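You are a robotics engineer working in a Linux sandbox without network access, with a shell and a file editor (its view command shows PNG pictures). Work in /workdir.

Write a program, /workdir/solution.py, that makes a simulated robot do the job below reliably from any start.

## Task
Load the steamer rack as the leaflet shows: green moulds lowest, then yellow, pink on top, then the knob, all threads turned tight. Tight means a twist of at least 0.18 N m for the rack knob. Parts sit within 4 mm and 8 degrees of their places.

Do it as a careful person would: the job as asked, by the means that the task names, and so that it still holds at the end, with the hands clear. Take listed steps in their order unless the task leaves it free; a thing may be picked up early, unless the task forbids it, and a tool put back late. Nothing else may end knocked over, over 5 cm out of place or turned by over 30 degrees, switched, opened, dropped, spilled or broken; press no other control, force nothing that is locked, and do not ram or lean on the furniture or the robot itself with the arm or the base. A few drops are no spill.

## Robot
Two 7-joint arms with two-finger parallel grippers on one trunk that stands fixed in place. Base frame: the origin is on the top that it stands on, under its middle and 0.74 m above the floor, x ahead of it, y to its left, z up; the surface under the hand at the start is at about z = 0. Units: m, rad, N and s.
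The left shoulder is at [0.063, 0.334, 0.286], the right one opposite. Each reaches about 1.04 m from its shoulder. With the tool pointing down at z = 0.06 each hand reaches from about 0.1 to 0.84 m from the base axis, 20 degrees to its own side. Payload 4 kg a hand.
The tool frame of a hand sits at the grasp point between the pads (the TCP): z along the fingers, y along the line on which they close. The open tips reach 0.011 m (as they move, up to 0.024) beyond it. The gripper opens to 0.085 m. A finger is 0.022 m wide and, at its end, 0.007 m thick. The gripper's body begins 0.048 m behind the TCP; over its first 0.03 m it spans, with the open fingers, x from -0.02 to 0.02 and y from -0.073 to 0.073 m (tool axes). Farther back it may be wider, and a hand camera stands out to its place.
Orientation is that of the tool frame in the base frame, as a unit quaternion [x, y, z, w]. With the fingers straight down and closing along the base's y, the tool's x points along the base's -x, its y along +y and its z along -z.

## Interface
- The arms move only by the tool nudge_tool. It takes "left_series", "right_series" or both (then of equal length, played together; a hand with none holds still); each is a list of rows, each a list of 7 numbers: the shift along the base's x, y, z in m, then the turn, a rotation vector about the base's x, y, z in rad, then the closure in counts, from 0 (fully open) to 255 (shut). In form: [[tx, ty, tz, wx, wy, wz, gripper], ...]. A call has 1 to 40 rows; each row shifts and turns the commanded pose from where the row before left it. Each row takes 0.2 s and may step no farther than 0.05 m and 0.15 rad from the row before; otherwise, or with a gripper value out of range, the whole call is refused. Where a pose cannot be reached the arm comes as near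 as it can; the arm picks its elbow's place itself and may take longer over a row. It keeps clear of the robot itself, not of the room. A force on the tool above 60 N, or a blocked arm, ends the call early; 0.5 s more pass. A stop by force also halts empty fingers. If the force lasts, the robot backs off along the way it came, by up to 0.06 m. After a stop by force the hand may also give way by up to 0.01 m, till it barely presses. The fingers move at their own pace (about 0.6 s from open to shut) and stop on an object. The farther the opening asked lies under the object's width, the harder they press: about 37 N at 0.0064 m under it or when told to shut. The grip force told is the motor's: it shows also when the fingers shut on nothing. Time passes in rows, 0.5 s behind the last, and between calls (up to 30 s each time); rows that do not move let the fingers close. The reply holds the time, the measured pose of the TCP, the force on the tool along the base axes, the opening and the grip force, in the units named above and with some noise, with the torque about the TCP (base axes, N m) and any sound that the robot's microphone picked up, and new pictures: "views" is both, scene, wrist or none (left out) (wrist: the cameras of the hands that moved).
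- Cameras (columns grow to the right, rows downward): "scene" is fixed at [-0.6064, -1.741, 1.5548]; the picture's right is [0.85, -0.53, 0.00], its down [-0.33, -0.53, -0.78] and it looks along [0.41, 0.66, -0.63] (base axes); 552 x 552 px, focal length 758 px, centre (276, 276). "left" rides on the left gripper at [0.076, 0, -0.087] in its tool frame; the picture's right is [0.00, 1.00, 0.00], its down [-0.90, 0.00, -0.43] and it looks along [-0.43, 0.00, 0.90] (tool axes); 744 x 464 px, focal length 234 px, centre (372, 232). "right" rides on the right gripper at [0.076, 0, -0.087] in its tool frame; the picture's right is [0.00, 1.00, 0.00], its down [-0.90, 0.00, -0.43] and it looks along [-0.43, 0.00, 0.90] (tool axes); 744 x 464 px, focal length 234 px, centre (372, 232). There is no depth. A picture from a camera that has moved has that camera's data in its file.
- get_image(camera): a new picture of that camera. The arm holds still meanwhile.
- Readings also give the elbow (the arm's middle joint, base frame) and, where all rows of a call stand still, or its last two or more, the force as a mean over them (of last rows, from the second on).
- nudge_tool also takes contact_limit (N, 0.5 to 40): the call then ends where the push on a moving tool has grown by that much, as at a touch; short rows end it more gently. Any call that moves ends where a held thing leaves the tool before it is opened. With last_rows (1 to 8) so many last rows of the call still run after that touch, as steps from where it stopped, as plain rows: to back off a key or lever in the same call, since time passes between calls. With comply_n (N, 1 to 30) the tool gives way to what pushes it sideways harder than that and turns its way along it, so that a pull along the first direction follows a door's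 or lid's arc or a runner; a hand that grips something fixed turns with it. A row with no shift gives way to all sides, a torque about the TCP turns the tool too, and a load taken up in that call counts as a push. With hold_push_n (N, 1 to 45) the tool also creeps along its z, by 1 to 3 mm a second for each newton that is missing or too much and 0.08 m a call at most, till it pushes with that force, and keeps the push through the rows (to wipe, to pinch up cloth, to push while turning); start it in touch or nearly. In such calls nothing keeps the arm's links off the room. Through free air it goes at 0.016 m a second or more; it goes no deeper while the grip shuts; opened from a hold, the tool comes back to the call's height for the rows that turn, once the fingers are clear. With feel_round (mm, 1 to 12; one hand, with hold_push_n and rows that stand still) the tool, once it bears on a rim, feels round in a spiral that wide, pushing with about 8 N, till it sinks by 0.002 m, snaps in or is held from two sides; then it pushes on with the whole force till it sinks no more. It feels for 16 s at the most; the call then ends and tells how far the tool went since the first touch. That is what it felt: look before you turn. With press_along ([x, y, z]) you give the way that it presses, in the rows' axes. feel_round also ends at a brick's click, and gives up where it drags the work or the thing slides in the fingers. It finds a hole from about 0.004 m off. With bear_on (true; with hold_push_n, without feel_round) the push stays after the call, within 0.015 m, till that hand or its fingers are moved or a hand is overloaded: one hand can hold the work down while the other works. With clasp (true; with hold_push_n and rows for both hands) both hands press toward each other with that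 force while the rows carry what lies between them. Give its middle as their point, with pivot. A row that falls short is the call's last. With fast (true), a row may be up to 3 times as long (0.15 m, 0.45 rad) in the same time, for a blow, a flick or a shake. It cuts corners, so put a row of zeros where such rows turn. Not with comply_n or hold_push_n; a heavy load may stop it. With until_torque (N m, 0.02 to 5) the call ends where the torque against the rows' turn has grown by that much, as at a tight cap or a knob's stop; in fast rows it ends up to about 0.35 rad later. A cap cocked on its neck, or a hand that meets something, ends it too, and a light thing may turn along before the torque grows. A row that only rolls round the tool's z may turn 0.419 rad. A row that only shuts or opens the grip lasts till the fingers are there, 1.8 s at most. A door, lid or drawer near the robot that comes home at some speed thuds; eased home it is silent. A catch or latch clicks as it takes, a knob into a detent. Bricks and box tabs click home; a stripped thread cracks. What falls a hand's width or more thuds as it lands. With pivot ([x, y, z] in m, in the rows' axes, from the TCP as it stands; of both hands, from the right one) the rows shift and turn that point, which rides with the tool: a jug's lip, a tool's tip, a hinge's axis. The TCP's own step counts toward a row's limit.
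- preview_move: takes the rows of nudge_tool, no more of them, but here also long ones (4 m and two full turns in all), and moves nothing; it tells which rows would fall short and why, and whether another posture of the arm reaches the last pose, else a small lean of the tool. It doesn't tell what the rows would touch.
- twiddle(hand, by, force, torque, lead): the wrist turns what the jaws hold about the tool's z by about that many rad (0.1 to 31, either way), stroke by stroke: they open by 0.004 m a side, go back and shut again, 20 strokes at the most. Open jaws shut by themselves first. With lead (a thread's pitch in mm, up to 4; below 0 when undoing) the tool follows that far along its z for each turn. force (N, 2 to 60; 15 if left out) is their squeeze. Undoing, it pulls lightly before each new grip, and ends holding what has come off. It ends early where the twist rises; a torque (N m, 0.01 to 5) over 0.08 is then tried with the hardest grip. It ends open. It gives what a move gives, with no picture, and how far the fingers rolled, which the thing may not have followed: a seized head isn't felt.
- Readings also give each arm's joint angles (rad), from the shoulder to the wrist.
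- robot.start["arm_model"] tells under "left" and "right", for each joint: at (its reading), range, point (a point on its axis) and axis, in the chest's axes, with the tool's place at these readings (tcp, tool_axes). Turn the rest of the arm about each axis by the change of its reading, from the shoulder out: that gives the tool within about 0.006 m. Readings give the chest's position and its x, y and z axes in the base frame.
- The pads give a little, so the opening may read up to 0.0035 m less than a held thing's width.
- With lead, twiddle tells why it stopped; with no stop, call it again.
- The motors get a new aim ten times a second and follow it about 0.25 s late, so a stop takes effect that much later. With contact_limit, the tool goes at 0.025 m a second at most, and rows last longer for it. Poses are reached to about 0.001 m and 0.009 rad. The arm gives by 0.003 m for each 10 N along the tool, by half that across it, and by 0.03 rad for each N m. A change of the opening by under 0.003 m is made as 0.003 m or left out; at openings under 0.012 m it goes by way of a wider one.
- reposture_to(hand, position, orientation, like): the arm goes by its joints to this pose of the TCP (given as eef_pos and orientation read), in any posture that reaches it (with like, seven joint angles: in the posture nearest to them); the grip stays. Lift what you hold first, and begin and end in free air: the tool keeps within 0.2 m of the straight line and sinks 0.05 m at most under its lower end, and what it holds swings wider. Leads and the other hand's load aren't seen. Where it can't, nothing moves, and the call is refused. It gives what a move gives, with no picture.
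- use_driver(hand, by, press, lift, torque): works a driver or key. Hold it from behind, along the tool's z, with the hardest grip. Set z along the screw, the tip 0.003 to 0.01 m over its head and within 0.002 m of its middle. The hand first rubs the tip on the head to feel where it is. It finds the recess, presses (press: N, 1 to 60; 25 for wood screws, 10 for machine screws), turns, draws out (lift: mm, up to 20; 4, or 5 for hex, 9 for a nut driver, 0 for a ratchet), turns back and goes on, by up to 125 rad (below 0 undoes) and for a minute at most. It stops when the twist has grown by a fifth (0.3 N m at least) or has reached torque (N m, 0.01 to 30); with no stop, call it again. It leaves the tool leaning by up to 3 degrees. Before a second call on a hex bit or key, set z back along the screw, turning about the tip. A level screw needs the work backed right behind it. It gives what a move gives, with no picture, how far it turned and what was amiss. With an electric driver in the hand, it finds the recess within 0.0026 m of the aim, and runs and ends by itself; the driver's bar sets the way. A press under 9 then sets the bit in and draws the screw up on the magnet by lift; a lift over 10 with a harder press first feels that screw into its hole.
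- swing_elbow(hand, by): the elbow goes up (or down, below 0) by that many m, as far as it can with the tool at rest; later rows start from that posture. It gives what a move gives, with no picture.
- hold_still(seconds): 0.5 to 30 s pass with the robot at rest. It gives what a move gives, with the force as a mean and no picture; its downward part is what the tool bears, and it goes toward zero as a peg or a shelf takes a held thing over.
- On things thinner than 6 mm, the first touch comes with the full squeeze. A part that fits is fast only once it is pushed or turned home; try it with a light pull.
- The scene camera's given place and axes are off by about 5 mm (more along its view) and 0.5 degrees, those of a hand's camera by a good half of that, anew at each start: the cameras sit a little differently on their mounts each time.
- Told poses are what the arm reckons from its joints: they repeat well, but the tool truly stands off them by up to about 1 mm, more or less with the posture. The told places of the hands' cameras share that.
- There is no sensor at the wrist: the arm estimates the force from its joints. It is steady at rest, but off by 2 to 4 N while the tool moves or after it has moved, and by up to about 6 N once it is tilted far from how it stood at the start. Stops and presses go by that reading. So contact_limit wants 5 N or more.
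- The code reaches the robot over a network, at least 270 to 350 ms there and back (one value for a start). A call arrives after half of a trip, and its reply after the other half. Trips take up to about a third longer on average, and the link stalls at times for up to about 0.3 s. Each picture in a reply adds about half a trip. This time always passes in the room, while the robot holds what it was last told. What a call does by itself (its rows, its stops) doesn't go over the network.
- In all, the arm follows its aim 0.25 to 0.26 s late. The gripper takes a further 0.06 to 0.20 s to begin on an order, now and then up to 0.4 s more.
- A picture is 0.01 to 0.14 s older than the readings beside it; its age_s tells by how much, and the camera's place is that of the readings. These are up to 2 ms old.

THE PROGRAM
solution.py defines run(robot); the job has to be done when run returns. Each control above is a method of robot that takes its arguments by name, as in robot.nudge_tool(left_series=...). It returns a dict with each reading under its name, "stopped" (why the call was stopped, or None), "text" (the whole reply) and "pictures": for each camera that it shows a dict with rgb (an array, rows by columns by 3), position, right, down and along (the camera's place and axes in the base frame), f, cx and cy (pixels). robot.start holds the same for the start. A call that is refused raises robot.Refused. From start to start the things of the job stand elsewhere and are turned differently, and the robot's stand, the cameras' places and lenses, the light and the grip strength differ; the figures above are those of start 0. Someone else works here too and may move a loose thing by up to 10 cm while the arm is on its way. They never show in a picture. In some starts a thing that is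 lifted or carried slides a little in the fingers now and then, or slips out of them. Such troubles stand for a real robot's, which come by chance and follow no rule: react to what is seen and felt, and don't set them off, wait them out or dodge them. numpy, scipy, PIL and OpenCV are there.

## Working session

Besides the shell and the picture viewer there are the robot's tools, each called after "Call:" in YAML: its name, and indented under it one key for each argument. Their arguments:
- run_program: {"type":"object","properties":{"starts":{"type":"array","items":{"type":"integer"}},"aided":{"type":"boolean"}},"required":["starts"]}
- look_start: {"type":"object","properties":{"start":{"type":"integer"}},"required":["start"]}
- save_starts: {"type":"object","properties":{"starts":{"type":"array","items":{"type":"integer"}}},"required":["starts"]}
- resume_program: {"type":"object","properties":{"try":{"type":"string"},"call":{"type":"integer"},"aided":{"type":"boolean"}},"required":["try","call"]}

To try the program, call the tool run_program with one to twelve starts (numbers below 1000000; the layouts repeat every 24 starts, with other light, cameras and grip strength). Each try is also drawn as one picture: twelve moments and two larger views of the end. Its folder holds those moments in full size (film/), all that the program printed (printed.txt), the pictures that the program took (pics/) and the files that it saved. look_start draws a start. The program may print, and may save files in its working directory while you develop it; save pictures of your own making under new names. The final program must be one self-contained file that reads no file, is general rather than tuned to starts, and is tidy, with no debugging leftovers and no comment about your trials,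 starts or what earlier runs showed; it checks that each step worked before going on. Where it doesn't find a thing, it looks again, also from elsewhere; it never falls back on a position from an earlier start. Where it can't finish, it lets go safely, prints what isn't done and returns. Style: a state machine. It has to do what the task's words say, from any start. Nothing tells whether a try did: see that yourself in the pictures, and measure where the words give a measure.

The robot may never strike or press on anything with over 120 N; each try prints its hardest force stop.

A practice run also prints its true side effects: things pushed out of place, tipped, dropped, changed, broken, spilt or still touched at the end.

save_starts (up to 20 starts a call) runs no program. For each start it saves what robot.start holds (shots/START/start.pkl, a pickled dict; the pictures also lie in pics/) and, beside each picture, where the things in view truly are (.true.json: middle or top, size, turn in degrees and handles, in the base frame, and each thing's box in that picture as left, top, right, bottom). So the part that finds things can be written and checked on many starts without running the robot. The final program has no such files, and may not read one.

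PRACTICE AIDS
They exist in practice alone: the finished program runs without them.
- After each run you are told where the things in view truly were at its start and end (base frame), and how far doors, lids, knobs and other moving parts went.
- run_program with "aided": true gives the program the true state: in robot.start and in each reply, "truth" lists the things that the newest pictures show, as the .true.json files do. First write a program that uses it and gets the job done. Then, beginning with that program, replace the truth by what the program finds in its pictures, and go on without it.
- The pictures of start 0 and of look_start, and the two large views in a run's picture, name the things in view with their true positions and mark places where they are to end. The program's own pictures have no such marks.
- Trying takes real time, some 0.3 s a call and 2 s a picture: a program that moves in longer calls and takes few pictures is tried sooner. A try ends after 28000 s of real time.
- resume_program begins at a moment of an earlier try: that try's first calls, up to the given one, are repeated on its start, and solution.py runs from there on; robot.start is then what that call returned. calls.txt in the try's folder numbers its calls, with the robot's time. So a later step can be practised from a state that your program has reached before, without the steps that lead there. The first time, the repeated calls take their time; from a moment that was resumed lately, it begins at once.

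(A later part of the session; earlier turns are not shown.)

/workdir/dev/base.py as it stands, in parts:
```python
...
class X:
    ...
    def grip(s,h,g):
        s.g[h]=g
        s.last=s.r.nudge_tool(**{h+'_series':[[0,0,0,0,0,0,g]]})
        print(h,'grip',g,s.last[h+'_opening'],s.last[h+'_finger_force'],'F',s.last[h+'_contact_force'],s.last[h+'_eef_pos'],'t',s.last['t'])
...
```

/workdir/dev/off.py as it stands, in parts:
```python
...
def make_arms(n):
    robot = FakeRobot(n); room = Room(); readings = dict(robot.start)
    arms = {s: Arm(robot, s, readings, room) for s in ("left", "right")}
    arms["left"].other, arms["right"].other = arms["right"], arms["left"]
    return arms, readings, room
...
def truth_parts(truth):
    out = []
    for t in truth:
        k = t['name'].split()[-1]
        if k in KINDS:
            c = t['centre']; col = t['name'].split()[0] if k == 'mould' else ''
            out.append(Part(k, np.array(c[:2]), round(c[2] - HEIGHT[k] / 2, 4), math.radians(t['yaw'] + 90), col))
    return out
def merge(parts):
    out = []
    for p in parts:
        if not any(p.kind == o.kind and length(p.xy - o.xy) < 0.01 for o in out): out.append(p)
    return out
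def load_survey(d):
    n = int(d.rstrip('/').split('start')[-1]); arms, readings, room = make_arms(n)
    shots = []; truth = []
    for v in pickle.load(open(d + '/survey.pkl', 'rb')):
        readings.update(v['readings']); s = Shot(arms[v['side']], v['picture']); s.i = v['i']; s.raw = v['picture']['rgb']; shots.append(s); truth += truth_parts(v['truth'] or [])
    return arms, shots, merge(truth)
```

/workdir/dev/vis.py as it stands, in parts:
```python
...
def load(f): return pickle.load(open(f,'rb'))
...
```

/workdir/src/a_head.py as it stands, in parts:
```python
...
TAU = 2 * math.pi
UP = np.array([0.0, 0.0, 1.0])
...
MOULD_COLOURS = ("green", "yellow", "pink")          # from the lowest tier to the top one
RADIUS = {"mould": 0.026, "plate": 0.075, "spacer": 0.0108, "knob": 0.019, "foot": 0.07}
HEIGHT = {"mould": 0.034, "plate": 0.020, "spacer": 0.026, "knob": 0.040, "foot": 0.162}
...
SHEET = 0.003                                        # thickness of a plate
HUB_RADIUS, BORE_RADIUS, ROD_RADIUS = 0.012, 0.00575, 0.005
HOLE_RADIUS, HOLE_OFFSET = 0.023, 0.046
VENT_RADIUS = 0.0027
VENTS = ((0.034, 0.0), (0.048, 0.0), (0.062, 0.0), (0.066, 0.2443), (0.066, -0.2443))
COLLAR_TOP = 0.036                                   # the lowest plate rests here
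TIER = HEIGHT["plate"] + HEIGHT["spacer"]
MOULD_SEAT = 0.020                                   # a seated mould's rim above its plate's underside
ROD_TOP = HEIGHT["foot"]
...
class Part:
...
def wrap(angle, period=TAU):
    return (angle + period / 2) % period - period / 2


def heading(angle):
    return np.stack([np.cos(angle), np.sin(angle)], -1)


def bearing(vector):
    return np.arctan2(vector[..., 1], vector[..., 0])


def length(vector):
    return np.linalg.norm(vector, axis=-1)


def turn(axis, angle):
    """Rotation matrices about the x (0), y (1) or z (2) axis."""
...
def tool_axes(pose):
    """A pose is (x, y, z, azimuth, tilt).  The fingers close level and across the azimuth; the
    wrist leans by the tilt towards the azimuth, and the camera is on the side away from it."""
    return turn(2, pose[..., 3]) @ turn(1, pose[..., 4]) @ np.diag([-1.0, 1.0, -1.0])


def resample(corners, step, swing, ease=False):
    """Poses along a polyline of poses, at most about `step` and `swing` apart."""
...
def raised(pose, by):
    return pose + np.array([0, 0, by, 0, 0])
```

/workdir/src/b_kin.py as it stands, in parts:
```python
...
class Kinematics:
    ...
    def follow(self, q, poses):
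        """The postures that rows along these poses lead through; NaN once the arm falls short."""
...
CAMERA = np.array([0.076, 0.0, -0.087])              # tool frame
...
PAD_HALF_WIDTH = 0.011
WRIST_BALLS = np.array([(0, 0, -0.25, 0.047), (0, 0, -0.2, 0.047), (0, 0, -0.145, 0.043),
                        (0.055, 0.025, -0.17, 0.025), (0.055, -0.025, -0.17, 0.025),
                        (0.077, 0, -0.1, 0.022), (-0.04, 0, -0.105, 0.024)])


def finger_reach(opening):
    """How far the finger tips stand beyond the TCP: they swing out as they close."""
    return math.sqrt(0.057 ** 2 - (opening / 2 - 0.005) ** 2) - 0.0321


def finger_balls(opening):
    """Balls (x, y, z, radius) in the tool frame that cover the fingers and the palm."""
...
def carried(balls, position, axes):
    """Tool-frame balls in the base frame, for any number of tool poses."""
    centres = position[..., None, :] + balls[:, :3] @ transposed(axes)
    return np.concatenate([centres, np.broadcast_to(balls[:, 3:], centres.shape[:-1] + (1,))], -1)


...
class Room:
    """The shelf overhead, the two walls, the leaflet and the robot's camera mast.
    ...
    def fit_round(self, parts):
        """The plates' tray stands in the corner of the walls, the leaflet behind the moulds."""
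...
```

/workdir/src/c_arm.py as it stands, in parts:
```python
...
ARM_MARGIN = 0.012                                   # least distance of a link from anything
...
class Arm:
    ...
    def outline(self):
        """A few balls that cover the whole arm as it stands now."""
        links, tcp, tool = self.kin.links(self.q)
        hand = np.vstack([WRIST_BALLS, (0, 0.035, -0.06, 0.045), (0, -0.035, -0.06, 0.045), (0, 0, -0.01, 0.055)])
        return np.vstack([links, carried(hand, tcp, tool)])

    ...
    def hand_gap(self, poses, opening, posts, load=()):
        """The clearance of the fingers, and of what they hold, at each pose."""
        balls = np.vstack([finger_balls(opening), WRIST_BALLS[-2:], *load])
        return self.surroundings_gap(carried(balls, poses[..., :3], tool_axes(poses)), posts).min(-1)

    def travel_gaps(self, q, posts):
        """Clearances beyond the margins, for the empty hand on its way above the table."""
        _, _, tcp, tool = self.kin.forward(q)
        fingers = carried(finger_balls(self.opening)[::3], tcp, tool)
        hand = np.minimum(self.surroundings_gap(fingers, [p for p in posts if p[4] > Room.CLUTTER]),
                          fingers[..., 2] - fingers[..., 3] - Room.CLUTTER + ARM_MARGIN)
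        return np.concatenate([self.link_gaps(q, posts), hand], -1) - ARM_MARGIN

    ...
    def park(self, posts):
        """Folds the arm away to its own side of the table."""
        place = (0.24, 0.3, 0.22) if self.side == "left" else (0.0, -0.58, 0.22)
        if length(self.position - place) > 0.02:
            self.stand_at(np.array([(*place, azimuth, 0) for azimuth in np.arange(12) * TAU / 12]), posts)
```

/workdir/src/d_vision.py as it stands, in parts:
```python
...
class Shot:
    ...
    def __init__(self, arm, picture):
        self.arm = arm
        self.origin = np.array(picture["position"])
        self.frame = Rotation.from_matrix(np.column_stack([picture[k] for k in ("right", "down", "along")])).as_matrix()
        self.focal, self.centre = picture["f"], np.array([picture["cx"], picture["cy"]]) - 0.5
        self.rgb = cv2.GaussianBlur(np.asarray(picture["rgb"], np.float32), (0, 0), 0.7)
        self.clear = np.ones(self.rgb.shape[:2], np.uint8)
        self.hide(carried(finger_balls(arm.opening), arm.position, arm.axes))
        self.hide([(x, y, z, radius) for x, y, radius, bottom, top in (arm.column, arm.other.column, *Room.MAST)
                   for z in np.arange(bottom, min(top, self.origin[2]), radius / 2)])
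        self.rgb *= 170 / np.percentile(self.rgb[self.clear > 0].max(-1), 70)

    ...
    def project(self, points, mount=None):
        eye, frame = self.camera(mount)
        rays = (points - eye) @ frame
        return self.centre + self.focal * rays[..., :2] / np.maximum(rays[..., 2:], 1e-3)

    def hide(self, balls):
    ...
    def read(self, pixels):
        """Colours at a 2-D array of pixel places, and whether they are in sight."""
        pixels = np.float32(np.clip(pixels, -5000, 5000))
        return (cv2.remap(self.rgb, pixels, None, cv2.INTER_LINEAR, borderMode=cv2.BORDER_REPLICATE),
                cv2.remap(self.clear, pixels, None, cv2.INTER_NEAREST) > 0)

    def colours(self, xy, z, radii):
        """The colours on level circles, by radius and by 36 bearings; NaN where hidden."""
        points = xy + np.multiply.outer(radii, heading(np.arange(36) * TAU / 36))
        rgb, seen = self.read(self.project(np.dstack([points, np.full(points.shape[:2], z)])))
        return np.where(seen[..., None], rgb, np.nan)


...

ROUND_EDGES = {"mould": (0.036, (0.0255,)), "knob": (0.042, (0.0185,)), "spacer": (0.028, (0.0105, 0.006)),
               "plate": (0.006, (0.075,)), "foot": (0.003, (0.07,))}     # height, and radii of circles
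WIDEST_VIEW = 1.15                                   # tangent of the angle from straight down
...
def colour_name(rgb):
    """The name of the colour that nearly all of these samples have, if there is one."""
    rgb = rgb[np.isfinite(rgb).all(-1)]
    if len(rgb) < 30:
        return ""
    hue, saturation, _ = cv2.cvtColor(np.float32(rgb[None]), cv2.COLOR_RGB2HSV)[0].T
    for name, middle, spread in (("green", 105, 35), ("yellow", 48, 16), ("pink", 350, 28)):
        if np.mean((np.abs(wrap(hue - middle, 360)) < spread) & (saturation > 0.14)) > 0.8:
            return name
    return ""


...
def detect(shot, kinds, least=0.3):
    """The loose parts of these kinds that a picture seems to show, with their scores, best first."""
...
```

View /workdir/pics/z.png

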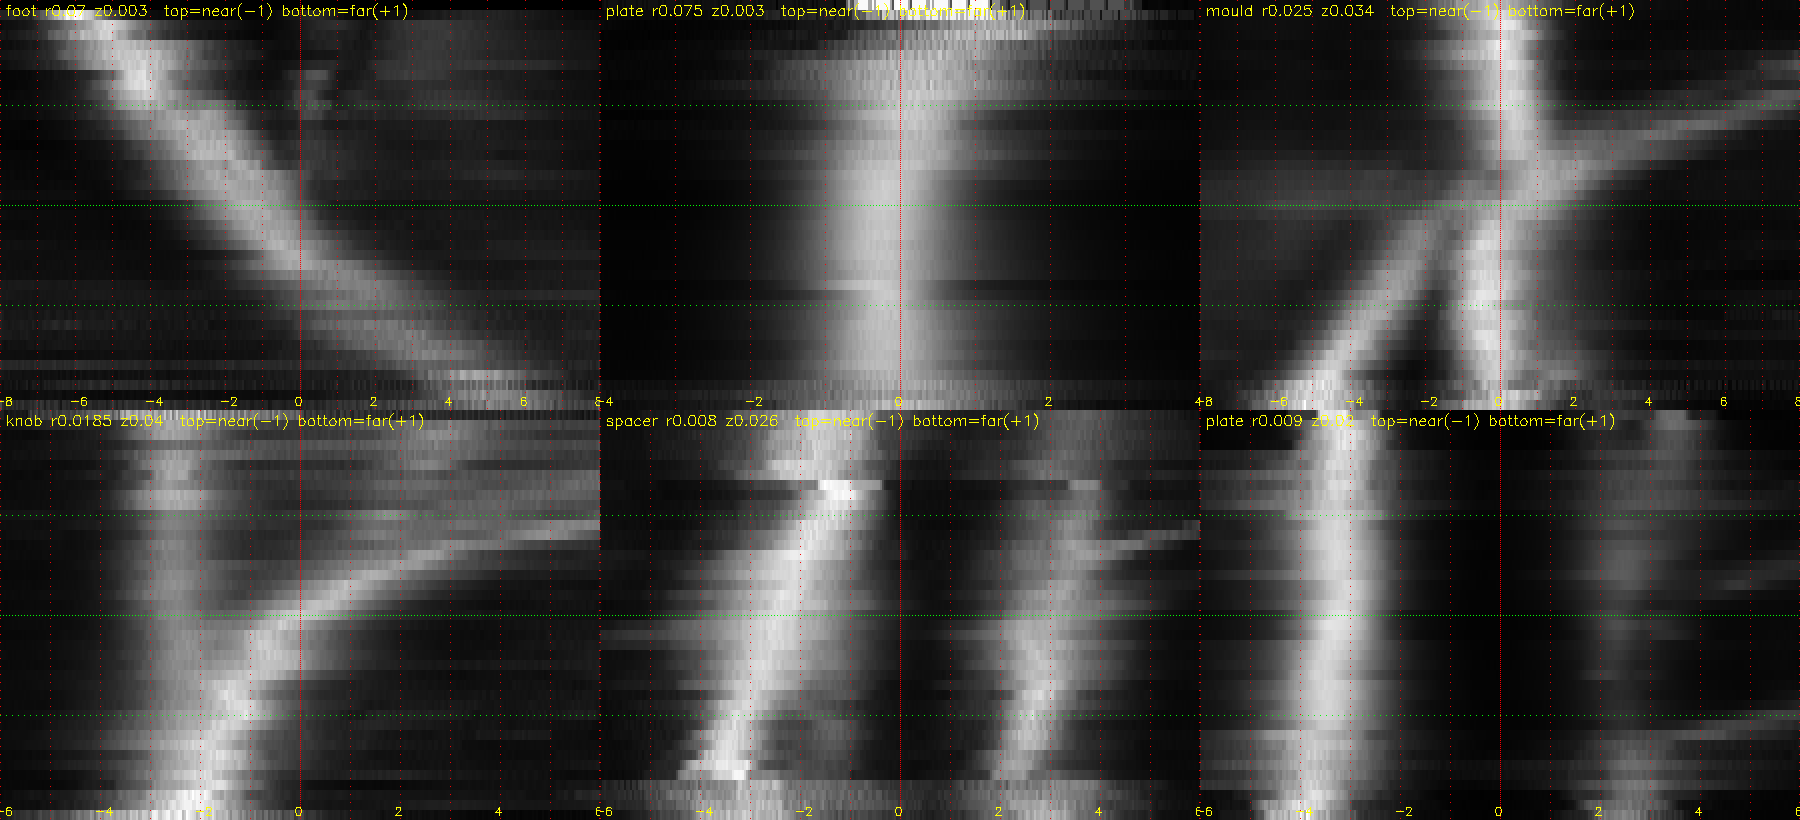

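```bash
cd /workdir; cat > src/e_fit.py <<'E'
# ------------------------------------------------------------------------------ measuring parts

def circle(radius, z, count, brighter=0, at=(0.0, 0.0), far_only=False):
    """Rows for the points of a level circle: place, outward direction, brighter side, far_only.

    `brighter` is 1 for outside, -1 for inside and 0 if unknown.  A circle that is `far_only`
    shows as an edge only where it faces away from the camera."""
    outward = heading(np.arange(count) * TAU / count)
    return np.column_stack([at + radius * outward, np.tile(z, count), outward,
                            np.tile((0, brighter, far_only), (count, 1))])


def plate_circles():
    rows = [circle(RADIUS["plate"], SHEET, 60, -1), circle(BORE_RADIUS, HEIGHT["plate"], 12)]
    for angle in np.arange(3) * TAU / 3:
        rows.append(circle(HOLE_RADIUS, SHEET, 24, 1, HOLE_OFFSET * heading(angle)))
        rows += [circle(VENT_RADIUS, SHEET, 6, 1, out * heading(angle + TAU / 6 + by)) for out, by in VENTS]
    return np.vstack(rows)


CIRCLES = {"plate": plate_circles(), "foot": circle(0.069, 0.0075, 120), "mould": circle(0.025, 0.034, 60),
           "knob": np.vstack([circle(0.016, 0.04, 36), circle(0.018, 0.038, 60, far_only=True)]),
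           "spacer": np.vstack([circle(0.011, 0.0255, 36), circle(0.0056, 0.025, 24)])}


def placed(rows, state):
    """The points of these rows and their outward directions, for a state (x, y, base, yaw)."""
    spin = turn(2, state[3]).T
    return rows[:, :3] @ spin + state[:3], rows[:, 3:6] @ spin


def find_edges(shot, rows, state, window):
    """Looks across each point of a part's circles for the strongest edge within `window` pixels.

    Gives the rows that have one, its pixel, the way across it, and how many rows were in sight."""
    points, outward = placed(rows, state)
    pixels = shot.project(points)
    along = shot.project(points + 1e-4 * np.cross(UP, outward)) - pixels
    across = along[:, ::-1] * (-1, 1) / (length(along)[:, None] + 1e-12)
    steps = np.arange(-window - 1, window + 1.01, 0.5)
    rgb, seen = shot.read(pixels[:, None] + steps[:, None] * across[:, None])
    slope = rgb[:, 2:] - rgb[:, :-2]
    strength = np.where(rows[:, 6:7] == 0, length(slope) / math.sqrt(3), rows[:, 6:7] * slope.mean(-1))
    best = (strength[:, 1:-1] * (1 - 0.5 * (steps[2:-2] / window) ** 2)).argmax(1) + 1
    before, peak, after = (strength[np.arange(len(rows)), best + k] for k in (-1, 0, 1))
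    offset = steps[best + 1] + 0.25 * (before - after) / np.minimum(before - 2 * peak + after, -1e-6)
    rays = points - shot.eye
    in_sight = (seen.all(1) & (length(rays[:, :2]) < -WIDEST_VIEW * rays[:, 2])
                & ((rows[:, 7] == 0) | ((rays * outward).sum(1) > 0)))
    good = in_sight & (peak > 4) & (peak >= np.maximum(before, after))
    return rows[good], (pixels + offset[:, None] * across)[good], across[good], in_sight.sum()


def fit(shots, parts, windows=(5, 3, 2), height=False, mount=False, circles=CIRCLES):
    """Moves the parts to where their circles match the edges in the pictures.

    With `height` their heights are fitted too, and with `mount` the camera's place on the hand.
    Gives for each part the share of its points in sight that lie on an edge."""
    arm = shots[0].arm
    free = np.array([1, 1, height, 1])
    for window in windows:
        states = np.array([(*part.xy, part.base, part.yaw) for part in parts])
        edges = [(shot, k, *find_edges(shot, circles[part.kind], states[k], window))
                 for shot in shots for k, part in enumerate(parts)]
        edges = [entry for entry in edges if entry[-1] > 10]

        def misses(change):
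            moved = states + change[6:].reshape(-1, 4) * free
            camera = arm.mount + change[:6] if mount else None
            return [((shot.project(placed(rows, moved[k])[0], camera) - pixels) * across).sum(1)
                    for shot, k, rows, pixels, across, _ in edges]

        stiffness = np.r_[np.full(6, 30), np.ravel([(10, 10, 100, 1 if part.kind == "plate" else 1e5) for part in parts])]
        change = least_squares(lambda x: np.concatenate(misses(x) + [x * stiffness]), np.zeros(len(stiffness)),
                               loss="soft_l1", f_scale=window / 8, x_scale=1e-3, max_nfev=8).x
        left_over = misses(change)
        for part, state in zip(parts, states + change[6:].reshape(-1, 4) * free):
            part.xy, part.base, part.yaw = state[:2], state[2], state[3]
        if mount:
            arm.mount = arm.mount + change[:6]
    matched, in_sight = np.zeros((2, len(parts)))
    for (_, k, *_, count), miss in zip(edges, left_over):
        matched[k] += np.sum(np.abs(miss) < 1.2)
        in_sight[k] += count
    return matched / np.maximum(in_sight, 24)


E
cat > src/f_plan.py <<'E'
# ---------------------------------------------------------------------------- planning a transfer

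WIDTH = {"mould": 0.052, "plate": 0.023, "spacer": 0.022, "knob": 0.037}        # where it is gripped
GRIP_DEPTH = {"mould": 0.011, "plate": 0.0145, "spacer": 0.011, "knob": 0.015}   # finger tips below its top
PLAY = 0.016                                         # the fingers open by this much more than the width
THREADING_TILT = math.radians(38)                    # the rod then passes between palm and camera
TILTS = {"mould": np.radians([10, 20, 30, 40, 50]), "plate": [THREADING_TILT], "spacer": [THREADING_TILT], "knob": [0.0]}
AZIMUTHS = np.radians(np.arange(-180, 180, 15))
HAND_MARGIN = 0.003
LIFT = 0.07                                          # a carried part then clears all loose ones
OVER_ROD = ROD_TOP + 0.027


def posts_of(parts):
    """Upright cylinders (x, y, radius, bottom, top) that cover these parts."""
    posts = []
    for part in parts:
        if part.kind == "foot":
            posts.append((*part.xy, ROD_RADIUS, 0, ROD_TOP))
        elif part.kind == "plate":
            posts += [(*part.xy, HUB_RADIUS, 0, part.top), (*part.xy, RADIUS["plate"], 0, part.base - 0.005)]
        else:
            posts.append((*part.xy, RADIUS[part.kind], 0, part.top))
    return posts


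def grip_pose(part, azimuth, tilt):
    """The pose in which the pads bear on the top of this part's side."""
    azimuth, tilt = np.broadcast_arrays(azimuth, tilt)
    tip, depth = finger_reach(WIDTH[part.kind]), GRIP_DEPTH[part.kind]
    back = tip * np.sin(tilt) - np.minimum(2 / 3 * depth * np.tan(tilt), PAD_HALF_WIDTH * np.cos(tilt))
    z = part.top - depth + tip * np.cos(tilt) + PAD_HALF_WIDTH * np.sin(tilt)
    return np.concatenate([part.xy + back[..., None] * heading(azimuth), np.stack([z, azimuth, tilt], -1)], -1)


def look_pose(part, grip):
    """The pose above a grip from which the camera sees the part from straight above."""
    pose = raised(grip, Room.CLUTTER + 0.012 - part.top + GRIP_DEPTH[part.kind])
    pose[:2] = part.xy - (tool_axes(grip) @ CAMERA)[:2]
    return pose


def load_balls(part, grip):
    """Balls in the tool frame that cover the part when it is held in this grip."""
    if part.kind == "plate":
        balls = np.column_stack([0.066 * heading(np.arange(16) * TAU / 16), np.tile((0.01, 0.014), (16, 1))])
    else:
        balls = np.array([(0, 0, HEIGHT[part.kind] / 2, math.hypot(RADIUS[part.kind], HEIGHT[part.kind] / 2))])
    balls[:, :3] = (balls[:, :3] + (*part.xy, part.base) - grip[:3]) @ tool_axes(grip)
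    return balls


@dataclass
class Transfer:
    """How one arm takes a part to its goal.  The poses are those of the hand."""
    arm: Arm
    part: Part
    goal: Part
    pick: np.ndarray
    carry: np.ndarray                                # from above the pick to above the place
    place: np.ndarray
    posture: np.ndarray = None                       # at the look before the pick
    ease: float = -np.inf


def way_out(goal, place):
    """The pose above a place in which the finger tips have cleared the rod."""
    return raised(place, max(OVER_ROD - goal.top + GRIP_DEPTH[goal.kind], 0.05))


def carry_paths(arm, part, goal, pick, place):
    """Ways from above the pick to above the place: round the arm's column or straight, low or high."""
    share = np.linspace(0, 1, 9)[:, None]
    ends = np.array([pick[:2], place[:2]]) - arm.kin.shoulder[:2]
    angle, radius = (values[0] + share[:, 0] * (values[1] - values[0]) for values in (bearing(ends), length(ends)))
    tracks = [arm.kin.shoulder[:2] + (radius[:, None] + bulge * np.sin(math.pi * share)) * heading(angle) for bulge in (0, 0.08)]
    tracks.append(pick[:2] + share * (place[:2] - pick[:2]))
    low = max(LIFT, goal.top + 0.027) if goal.kind == "mould" else OVER_ROD
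    for base in sorted({low, max(low, OVER_ROD)}):
        for track in tracks:
            path = pick + share * (place - pick)
            path[:, :2], path[:, 2] = track, pick[2] + base - part.base
            yield path


def rehearse(transfer, postures, posts):
    """Plays a transfer through from each of these postures, and keeps the one with the most ease."""
    arm, pick, place, carry = transfer.arm, transfer.pick, transfer.place, transfer.carry
    look = look_pose(transfer.part, pick)
    corners = [look, raised(pick, look[2] - pick[2]), pick, *carry, place, way_out(transfer.goal, place)]
    ease = arm.ease(arm.kin.follow(postures, resample(corners, 0.03, 0.15)), posts).min(0)
    best = (np.minimum(ease, 1) - 0.03 * length(postures - arm.q)).argmax()
    transfer.posture, transfer.ease = postures[best], ease[best]


def standing_ease(arm, part, poses, posts):
    """How freely hand and arm can come down to each of these grips of a part."""
    descent = poses + np.linspace(0, 0.09, 7)[:, None, None] * (0, 0, 1, 0, 0)
    gap = np.minimum(arm.hand_gap(descent, WIDTH[part.kind] + PLAY, posts).min(0),
                     arm.hand_gap(poses, WIDTH[part.kind], posts))
    ease = (gap - HAND_MARGIN) / 0.008
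    roomy = ease >= 0
    if roomy.any():
        ease[roomy] = np.minimum(ease[roomy], arm.ease(arm.kin.postures(poses[roomy]), posts).max(1))
    return np.minimum(ease, 1)


def grips(part, azimuths=AZIMUTHS):
    return grip_pose(part, *np.meshgrid(azimuths, TILTS[part.kind])).reshape(-1, 5)


def plan_transfer(arm, part, goal, posts, patience=40):
    """The roomiest way found for this arm to take the part to its goal, or None."""
    picks, places = grips(part), grips(goal, AZIMUTHS + (goal.yaw - part.yaw) * (part.kind == "plate"))
    pick_ease, place_ease = standing_ease(arm, part, picks, posts), standing_ease(arm, goal, places, posts)
    swing = bearing(goal.xy - arm.kin.shoulder[:2]) - bearing(part.xy - arm.kin.shoulder[:2])
    options = []
    for i, j in np.argwhere((pick_ease[:, None] >= 0) & (place_ease >= 0) & (picks[:, None, 4] == places[:, 4])):
        twist = wrap(places[j, 3] - picks[i, 3] - swing)
        if part.kind != "plate" or abs(wrap(part.yaw + swing + twist - goal.yaw, TAU / 3)) < 0.01:
            for extra in (twist, twist - math.copysign(TAU, twist)):
                cost = 0.15 * abs(extra) + 0.3 * picks[i, 4]
                options.append((min(pick_ease[i], place_ease[j]) - cost, cost, i, j, swing + extra))
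    best, best_merit, postures, tried = None, -np.inf, {}, np.zeros(len(picks) + len(places))
    while options and patience > 0:
        option = max(options, key=lambda o: o[0] - 0.05 * (tried[o[2]] + tried[len(picks) + o[3]]))
        options.remove(option)
        hope, cost, i, j, turning = option
        if hope < best_merit + 0.1:
            break
        tried[[i, len(picks) + j]] += 1
        patience -= 0.2
        pick, place = picks[i], np.r_[places[j, :3], picks[i, 3] + turning, places[j, 4]]
        if i not in postures:
            look = look_pose(part, pick)
            q = arm.kin.postures(look[None])[0]
            postures[i] = q[(arm.ease(q, posts) >= 0) & (arm.hand_gap(look, WIDTH[part.kind] + PLAY, posts) > ARM_MARGIN)]
        for k, carry in enumerate(carry_paths(arm, part, goal, pick, place) if len(postures[i]) else ()):
            gap = arm.hand_gap(resample(carry, 0.012, 0.1), WIDTH[part.kind], posts, [load_balls(part, pick)])
            if gap.min() > 2 * HAND_MARGIN:
                transfer = Transfer(arm, part, goal, pick, carry, place)
                rehearse(transfer, postures[i], posts)
                patience -= 0.5
                merit = min(transfer.ease - cost, hope) - 0.02 * k
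                if transfer.ease >= 0 and merit > best_merit:
                    best, best_merit = transfer, merit
                if merit > hope - 0.15:
                    break
    return best


E
cat > dev/layouts.py <<'E'
exec(open('/workdir/dev/off.py').read())
EXTRA={2:[('green',.18,-.162)],17:[('green',.19,-.16)],18:[('yellow',.16,-.30)],20:[('green',.23,-.162),('yellow',.10,-.23)],23:[('pink',.15,-.30)]}
def layout(n):
    parts=[]
    for f in glob.glob(f'/workdir/shots/{n}/pics/*.true.json'):
        j=json.load(open(f)); parts+=truth_parts(j if isinstance(j,list) else next(v for v in j.values() if isinstance(v,list)))
    parts=merge(parts)+[Part('mould',np.array([x,y]),0.004,0,c) for c,x,y in EXTRA.get(n,[])]
    return parts
def offline_park(arms,readings,posts):
    for side,arm in arms.items():
        arm.travel=lambda q,posts,side=side: readings.update({side+'_joint angles':q.tolist()})
        readings[side+'_eef_pos']=[9,9,9]; arm.park(posts)
E
cat > dev/t_plan.py <<'E'
exec(open('/workdir/dev/layouts.py').read())
for n in map(int,sys.argv[1:]):
    arms,readings,room=make_arms(n); parts=layout(n); room.fit_round(parts); offline_park(arms,readings,posts_of(parts))
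    foot=[p for p in parts if p.kind=='foot'][0]; t0=time.time(); line=[]
    def go(p,goal,sides):
        rest=posts_of([o for o in parts if o is not p])
        for side in sides:
            T=plan_transfer(arms[side],p,goal,rest)
            if T: return T
    def do(cands,goal,sides):
        for p in cands:
            T=go(p,goal,sides)
            if T: break
        parts.remove(p); parts.append(goal); loose.remove(p)
        line.append(f"{p.kind[0]}{T.arm.side[0].upper()}{T.ease:.1f}/{math.degrees(T.pick[4]):.0f}" if T else f"{p.kind[0]}FAIL({p.xy[0]:.2f},{p.xy[1]:.2f})")
    loose=[p for p in parts if p is not foot]
    for tier,col in enumerate(MOULD_COLOURS):
        z=COLLAR_TOP+tier*TIER
        do([p for p in loose if p.kind=='plate'],Part('plate',foot.xy,z,0),['left','right'])
        for h in range(3):
            do([p for p in loose if p.colour==col][:1],Part('mould',foot.xy+HOLE_OFFSET*heading(h*TAU/3),z+MOULD_SEAT-.034,0,col),['right','left'])
        if tier<2: do([p for p in loose if p.kind=='spacer'],Part('spacer',foot.xy,z+.02),['left','right'])
    do([p for p in loose if p.kind=='knob'],Part('knob',foot.xy,z+.02),['left','right'])
    print(n,f'{time.time()-t0:.0f}s',' '.join(line),flush=True)
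E
export OMP_NUM_THREADS=1 OPENBLAS_NUM_THREADS=1; (python dev/t_plan.py 0 1 2 3 4 5 > /tmp/a.txt 2>&1 & python dev/t_plan.py 6 7 12 17 9 13 > /tmp/b.txt 2>&1; wait); cat /tmp/a.txt /tmp/b.txt
```

```text
0 15s pFAIL(0.40,0.14) mR1.0/40 mL0.5/40 mR0.2/50 sL0.2/38 pL0.4/38 mR0.4/50 mR0.3/10 mR0.4/10 sL0.5/38 pFAIL(0.26,0.22) mR0.9/40 mR0.9/20 mR0.8/20 kL0.7/0
1 19s pFAIL(0.34,0.08) mR0.9/40 mL0.8/40 mFAIL(0.34,-0.52) sR0.4/38 pL0.2/38 mR1.0/40 mR0.0/50 mFAIL(0.34,-0.44) sL0.1/38 pL0.5/38 mR0.6/50 mR0.4/20 mR0.6/30 kL0.9/0
2 27s pFAIL(0.35,0.28) mR0.6/40 mL0.2/10 mR0.0/50 sFAIL(0.35,0.51) pL0.5/38 mR0.4/40 mR0.4/20 mR0.1/10 sFAIL(0.23,0.49) pFAIL(0.21,0.37) mL0.9/30 mR1.0/40 mR0.7/20 kL0.9/0
3 13s pFAIL(0.43,0.08) mR0.8/40 mL0.9/40 mR0.8/50 sL0.1/38 pL0.2/38 mR0.9/40 mR0.5/10 mR0.9/50 sL0.8/38 pL0.4/38 mR1.0/30 mR1.0/10 mR0.6/20 kFAIL(0.45,-0.19)
4 18s pFAIL(0.39,0.14) mR0.5/40 mL0.5/40 mR0.2/50 sR0.8/38 pL0.2/38 mR0.5/30 mR0.3/20 mR0.6/10 sL0.5/38 pL0.3/38 mR0.8/40 mR1.1/20 mR0.4/10 kFAIL(0.42,-0.13)
5 14s pFAIL(0.45,0.28) mR0.2/10 mR0.6/40 mR0.5/50 sL0.2/38 pL0.1/38 mR0.6/30 mR0.6/20 mR0.9/10 sL0.2/38 pL0.4/38 mR0.4/40 mR1.0/20 mR1.1/20 kL0.8/0
6 23s pFAIL(0.35,0.28) mR0.8/40 mR0.1/20 mR0.1/10 sFAIL(0.35,0.48) pL0.6/38 mL0.3/30 mR0.6/10 mR0.3/10 sL0.2/38 pFAIL(0.21,0.37) mR0.4/40 mR0.9/40 mR0.7/20 kL0.9/0
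7 12s pFAIL(0.45,0.28) mR0.2/10 mR0.6/40 mR1.1/50 sL0.1/38 pL0.1/38 mR0.6/20 mR0.6/20 mR1.0/10 sL0.4/38 pL0.5/38 mR0.9/30 mR1.0/20 mR0.8/10 kL0.9/0
12 20s pFAIL(0.45,0.28) mR1.0/40 mR0.3/10 mR0.2/10 sL0.1/38 pL0.6/38 mR0.5/50 mR0.6/10 mR0.6/10 sL0.1/38 pFAIL(0.31,0.37) mR0.9/40 mR1.1/20 mR0.9/10 kL0.8/0
17 19s pFAIL(0.35,0.28) mR0.5/40 mR0.2/10 mR0.1/20 sL0.0/38 pL0.6/38 mR0.6/40 mR0.4/10 mR0.6/10 sR0.7/38 pFAIL(0.21,0.37) mR0.2/40 mR1.1/40 mR0.7/10 kL0.9/0
9 15s pFAIL(0.42,0.10) mR0.5/30 mL1.0/40 mR0.7/50 sR0.6/38 pL0.4/38 mR1.0/20 mR0.7/10 mR0.7/10 sL0.0/38 pL0.7/38 mR0.9/30 mR1.1/10 mR0.8/10 kL0.4/0
13 15s pFAIL(0.41,0.28) mR0.2/10 mR0.7/40 mR0.8/40 sL0.0/38 pL0.4/38 mR0.3/30 mR0.7/30 mR1.0/10 sL0.3/38 pL0.4/38 mR0.4/40 mR1.0/20 mR0.9/10 kL0.1/0
```

```bash
cd /workdir; python - <<'E'
s=open('src/b_kin.py').read()
s=s.replace('''WRIST_BALLS = np.array([(0, 0, -0.25, 0.047), (0, 0, -0.2, 0.047), (0, 0, -0.145, 0.043),
                        (0.055, 0.025, -0.17, 0.025), (0.055, -0.025, -0.17, 0.025),
                        (0.077, 0, -0.1, 0.022), (-0.04, 0, -0.105, 0.024)])
''','''WRIST_BALLS = np.array([(0, 0, -0.25, 0.047), (0, 0, -0.2, 0.047), (0, 0, -0.145, 0.043),
                        (0.055, 0.025, -0.17, 0.025), (0.055, -0.025, -0.17, 0.025)])
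BRACKET_BALLS = np.array([(0.077, 0, -0.1, 0.022), (-0.04, 0, -0.105, 0.024)])
''')
open('src/b_kin.py','w').write(s)
s=open('src/c_arm.py').read()
s=s.replace("hand = np.vstack([WRIST_BALLS, (0, 0.035, -0.06, 0.045), (0, -0.035, -0.06, 0.045), (0, 0, -0.01, 0.055)])","hand = np.vstack([WRIST_BALLS, BRACKET_BALLS, (0, 0.035, -0.06, 0.045), (0, -0.035, -0.06, 0.045),\n                          (0, 0, -0.01, 0.055)])")
s=s.replace("balls = np.vstack([finger_balls(opening), WRIST_BALLS[-2:], *load])","balls = np.vstack([finger_balls(opening), BRACKET_BALLS, *load])")
s=s.replace("fingers = carried(finger_balls(self.opening)[::3], tcp, tool)","fingers = carried(np.vstack([finger_balls(self.opening)[::3], BRACKET_BALLS]), tcp, tool)")
open('src/c_arm.py','w').write(s)
s=open('src/d_vision.py').read()
s=s.replace('''        self.hide(carried(finger_balls(arm.opening), arm.position, arm.axes))
''','''        self.hide(carried(finger_balls(arm.opening), arm.position, arm.axes))
''')
s=s.replace('''ROUND_EDGES = {"mould": (0.036, (0.0255,)), "knob": (0.042, (0.0185,)), "spacer": (0.028, (0.0105, 0.006)),
               "plate": (0.006, (0.075,)), "foot": (0.003, (0.07,))}     # height, and radii of circles''','''ROUND_EDGES = {"mould": (0.037, (0.025,)), "knob": (0.04, (0.0175,)), "spacer": (0.027, (0.011, 0.0056)),
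               "plate": (0.007, (0.075,)), "foot": (0.0075, (0.069,))}   # height, and radii of circles''')
s=s.replace('''    rgb = rgb[np.isfinite(rgb).all(-1)]
    if len(rgb) < 30:
        return ""
    hue, saturation, _ = cv2.cvtColor(np.float32(rgb[None]), cv2.COLOR_RGB2HSV)[0].T
''','''    rgb = rgb[np.isfinite(rgb).all(-1)]
    if len(rgb) < 30:
        return ""
    hue, saturation, _ = cv2.cvtColor(np.float32(rgb[None]), cv2.COLOR_RGB2HSV)[0].T
''')
open('src/d_vision.py','w').write(s)
E
cat > dev/t_col.py <<'E'
exec(open('/workdir/dev/off.py').read())
def stats(s,p):
    z=ROUND_EDGES[p.kind][0]; rgb=s.colours(p.xy,z,(0.005,0.011,0.017) if p.kind=='mould' else (.004,.009,.013)); rgb=rgb[np.isfinite(rgb).all(-1)]
    h,sa,v=cv2.cvtColor(np.float32(rgb[None]),cv2.COLOR_RGB2HSV)[0].T
    return np.median(wrap(h,360)),np.median(sa),np.median(v),np.subtract(*np.percentile(sa,[90,10])),np.subtract(*np.percentile(v,[90,10]))/np.median(v)
R={}
for d in sys.argv[1:]:
    arms, shots, truth = load_survey(d)
    for s in shots:
        for sc,p in detect(s,['mould','knob'],.35):
            m=[q for q in truth if length(q.xy-p.xy)<0.015]
            R.setdefault((p.name,m[0].name if m else 'none'),[]).append((sc,*stats(s,p)))
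for k,v in sorted(R.items()):
    v=np.array(v); print(k,len(v)); print(np.percentile(v,[0,10,50,90,100],axis=0).T.round(2).tolist())
E
python dev/t_col.py runs/008_start{0,1,2}
```

```text
('green mould', 'green mould') 32
[[0.49, 0.61, 0.78, 0.87, 0.9], [83.13, 87.34, 91.75, 100.58, 107.65], [0.34, 0.41, 0.48, 0.53, 0.55], [119.12, 141.16, 165.65, 193.07, 202.09], [0.02, 0.03, 0.07, 0.15, 0.18], [0.12, 0.13, 0.16, 0.22, 0.67]]
('green mould', 'none') 1
[[0.36, 0.36, 0.36, 0.36, 0.36], [121.61, 121.61, 121.61, 121.61, 121.61], [0.4, 0.4, 0.4, 0.4, 0.4], [76.99, 76.99, 76.99, 76.99, 76.99], [0.33, 0.33, 0.33, 0.33, 0.33], [1.41, 1.41, 1.41, 1.41, 1.41]]
('knob', 'knob') 11
[[0.67, 0.67, 0.71, 0.76, 0.77], [-6.52, -3.6, -0.04, 2.43, 3.14], [0.39, 0.49, 0.58, 0.66, 0.68], [124.75, 135.95, 145.19, 159.69, 173.86], [0.02, 0.03, 0.04, 0.05, 0.06], [0.02, 0.02, 0.03, 0.03, 0.03]]
('knob', 'none') 76
[[0.35, 0.36, 0.41, 0.51, 0.73], [-16.99, -1.75, 2.69, 6.2, 14.76], [0.15, 0.42, 0.6, 0.66, 0.77], [64.53, 97.56, 133.95, 160.58, 204.49], [0.01, 0.18, 0.33, 0.4, 0.48], [0.04, 0.11, 0.2, 0.55, 1.2]]
('knob', 'pink mould') 25
[[0.46, 0.52, 0.65, 0.72, 0.78], [-34.52, -22.25, -14.49, -4.46, 0.14], [0.23, 0.27, 0.32, 0.36, 0.39], [154.19, 192.07, 215.18, 244.7, 252.23], [0.01, 0.02, 0.04, 0.05, 0.07], [0.01, 0.03, 0.05, 0.08, 0.12]]
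('pink mould', 'knob') 6
[[0.36, 0.36, 0.39, 0.42, 0.44], [-0.48, -0.19, 0.48, 1.81, 2.89], [0.55, 0.56, 0.59, 0.65, 0.69], [123.99, 130.29, 140.45, 156.17, 156.26], [0.13, 0.16, 0.23, 0.26, 0.27], [0.23, 0.23, 0.27, 0.33, 0.34]]
('pink mould', 'none') 18
[[0.35, 0.37, 0.39, 0.48, 0.57], [-16.59, -8.19, 3.13, 9.69, 13.39], [0.34, 0.42, 0.52, 0.64, 0.67], [84.76, 105.79, 139.79, 160.01, 163.06], [0.22, 0.28, 0.35, 0.4, 0.4], [0.13, 0.19, 0.41, 0.97, 1.58]]
('pink mould', 'pink mould') 28
[[0.47, 0.64, 0.76, 0.82, 0.84], [-34.22, -21.12, -14.37, -4.81, 0.79], [0.24, 0.28, 0.32, 0.37, 0.39], [152.71, 190.74, 211.76, 238.88, 251.07], [0.02, 0.02, 0.04, 0.07, 0.28], [0.08, 0.11, 0.14, 0.18, 0.53]]
('yellow mould', 'none') 6
[[0.36, 0.37, 0.38, 0.48, 0.54], [33.93, 35.64, 38.69, 41.24, 43.02], [0.16, 0.17, 0.34, 0.71, 0.72], [60.86, 79.72, 129.96, 266.72, 271.18], [0.02, 0.02, 0.05, 0.35, 0.35], [0.11, 0.11, 0.28, 1.16, 1.5]]
('yellow mould', 'yellow mould') 28
[[0.47, 0.69, 0.79, 0.85, 0.89], [40.71, 41.84, 44.31, 49.85, 50.8], [0.34, 0.39, 0.49, 0.53, 0.57], [155.85, 188.78, 218.16, 244.72, 252.61], [0.02, 0.02, 0.08, 0.13, 0.35], [0.07, 0.09, 0.13, 0.16, 0.56]]
```

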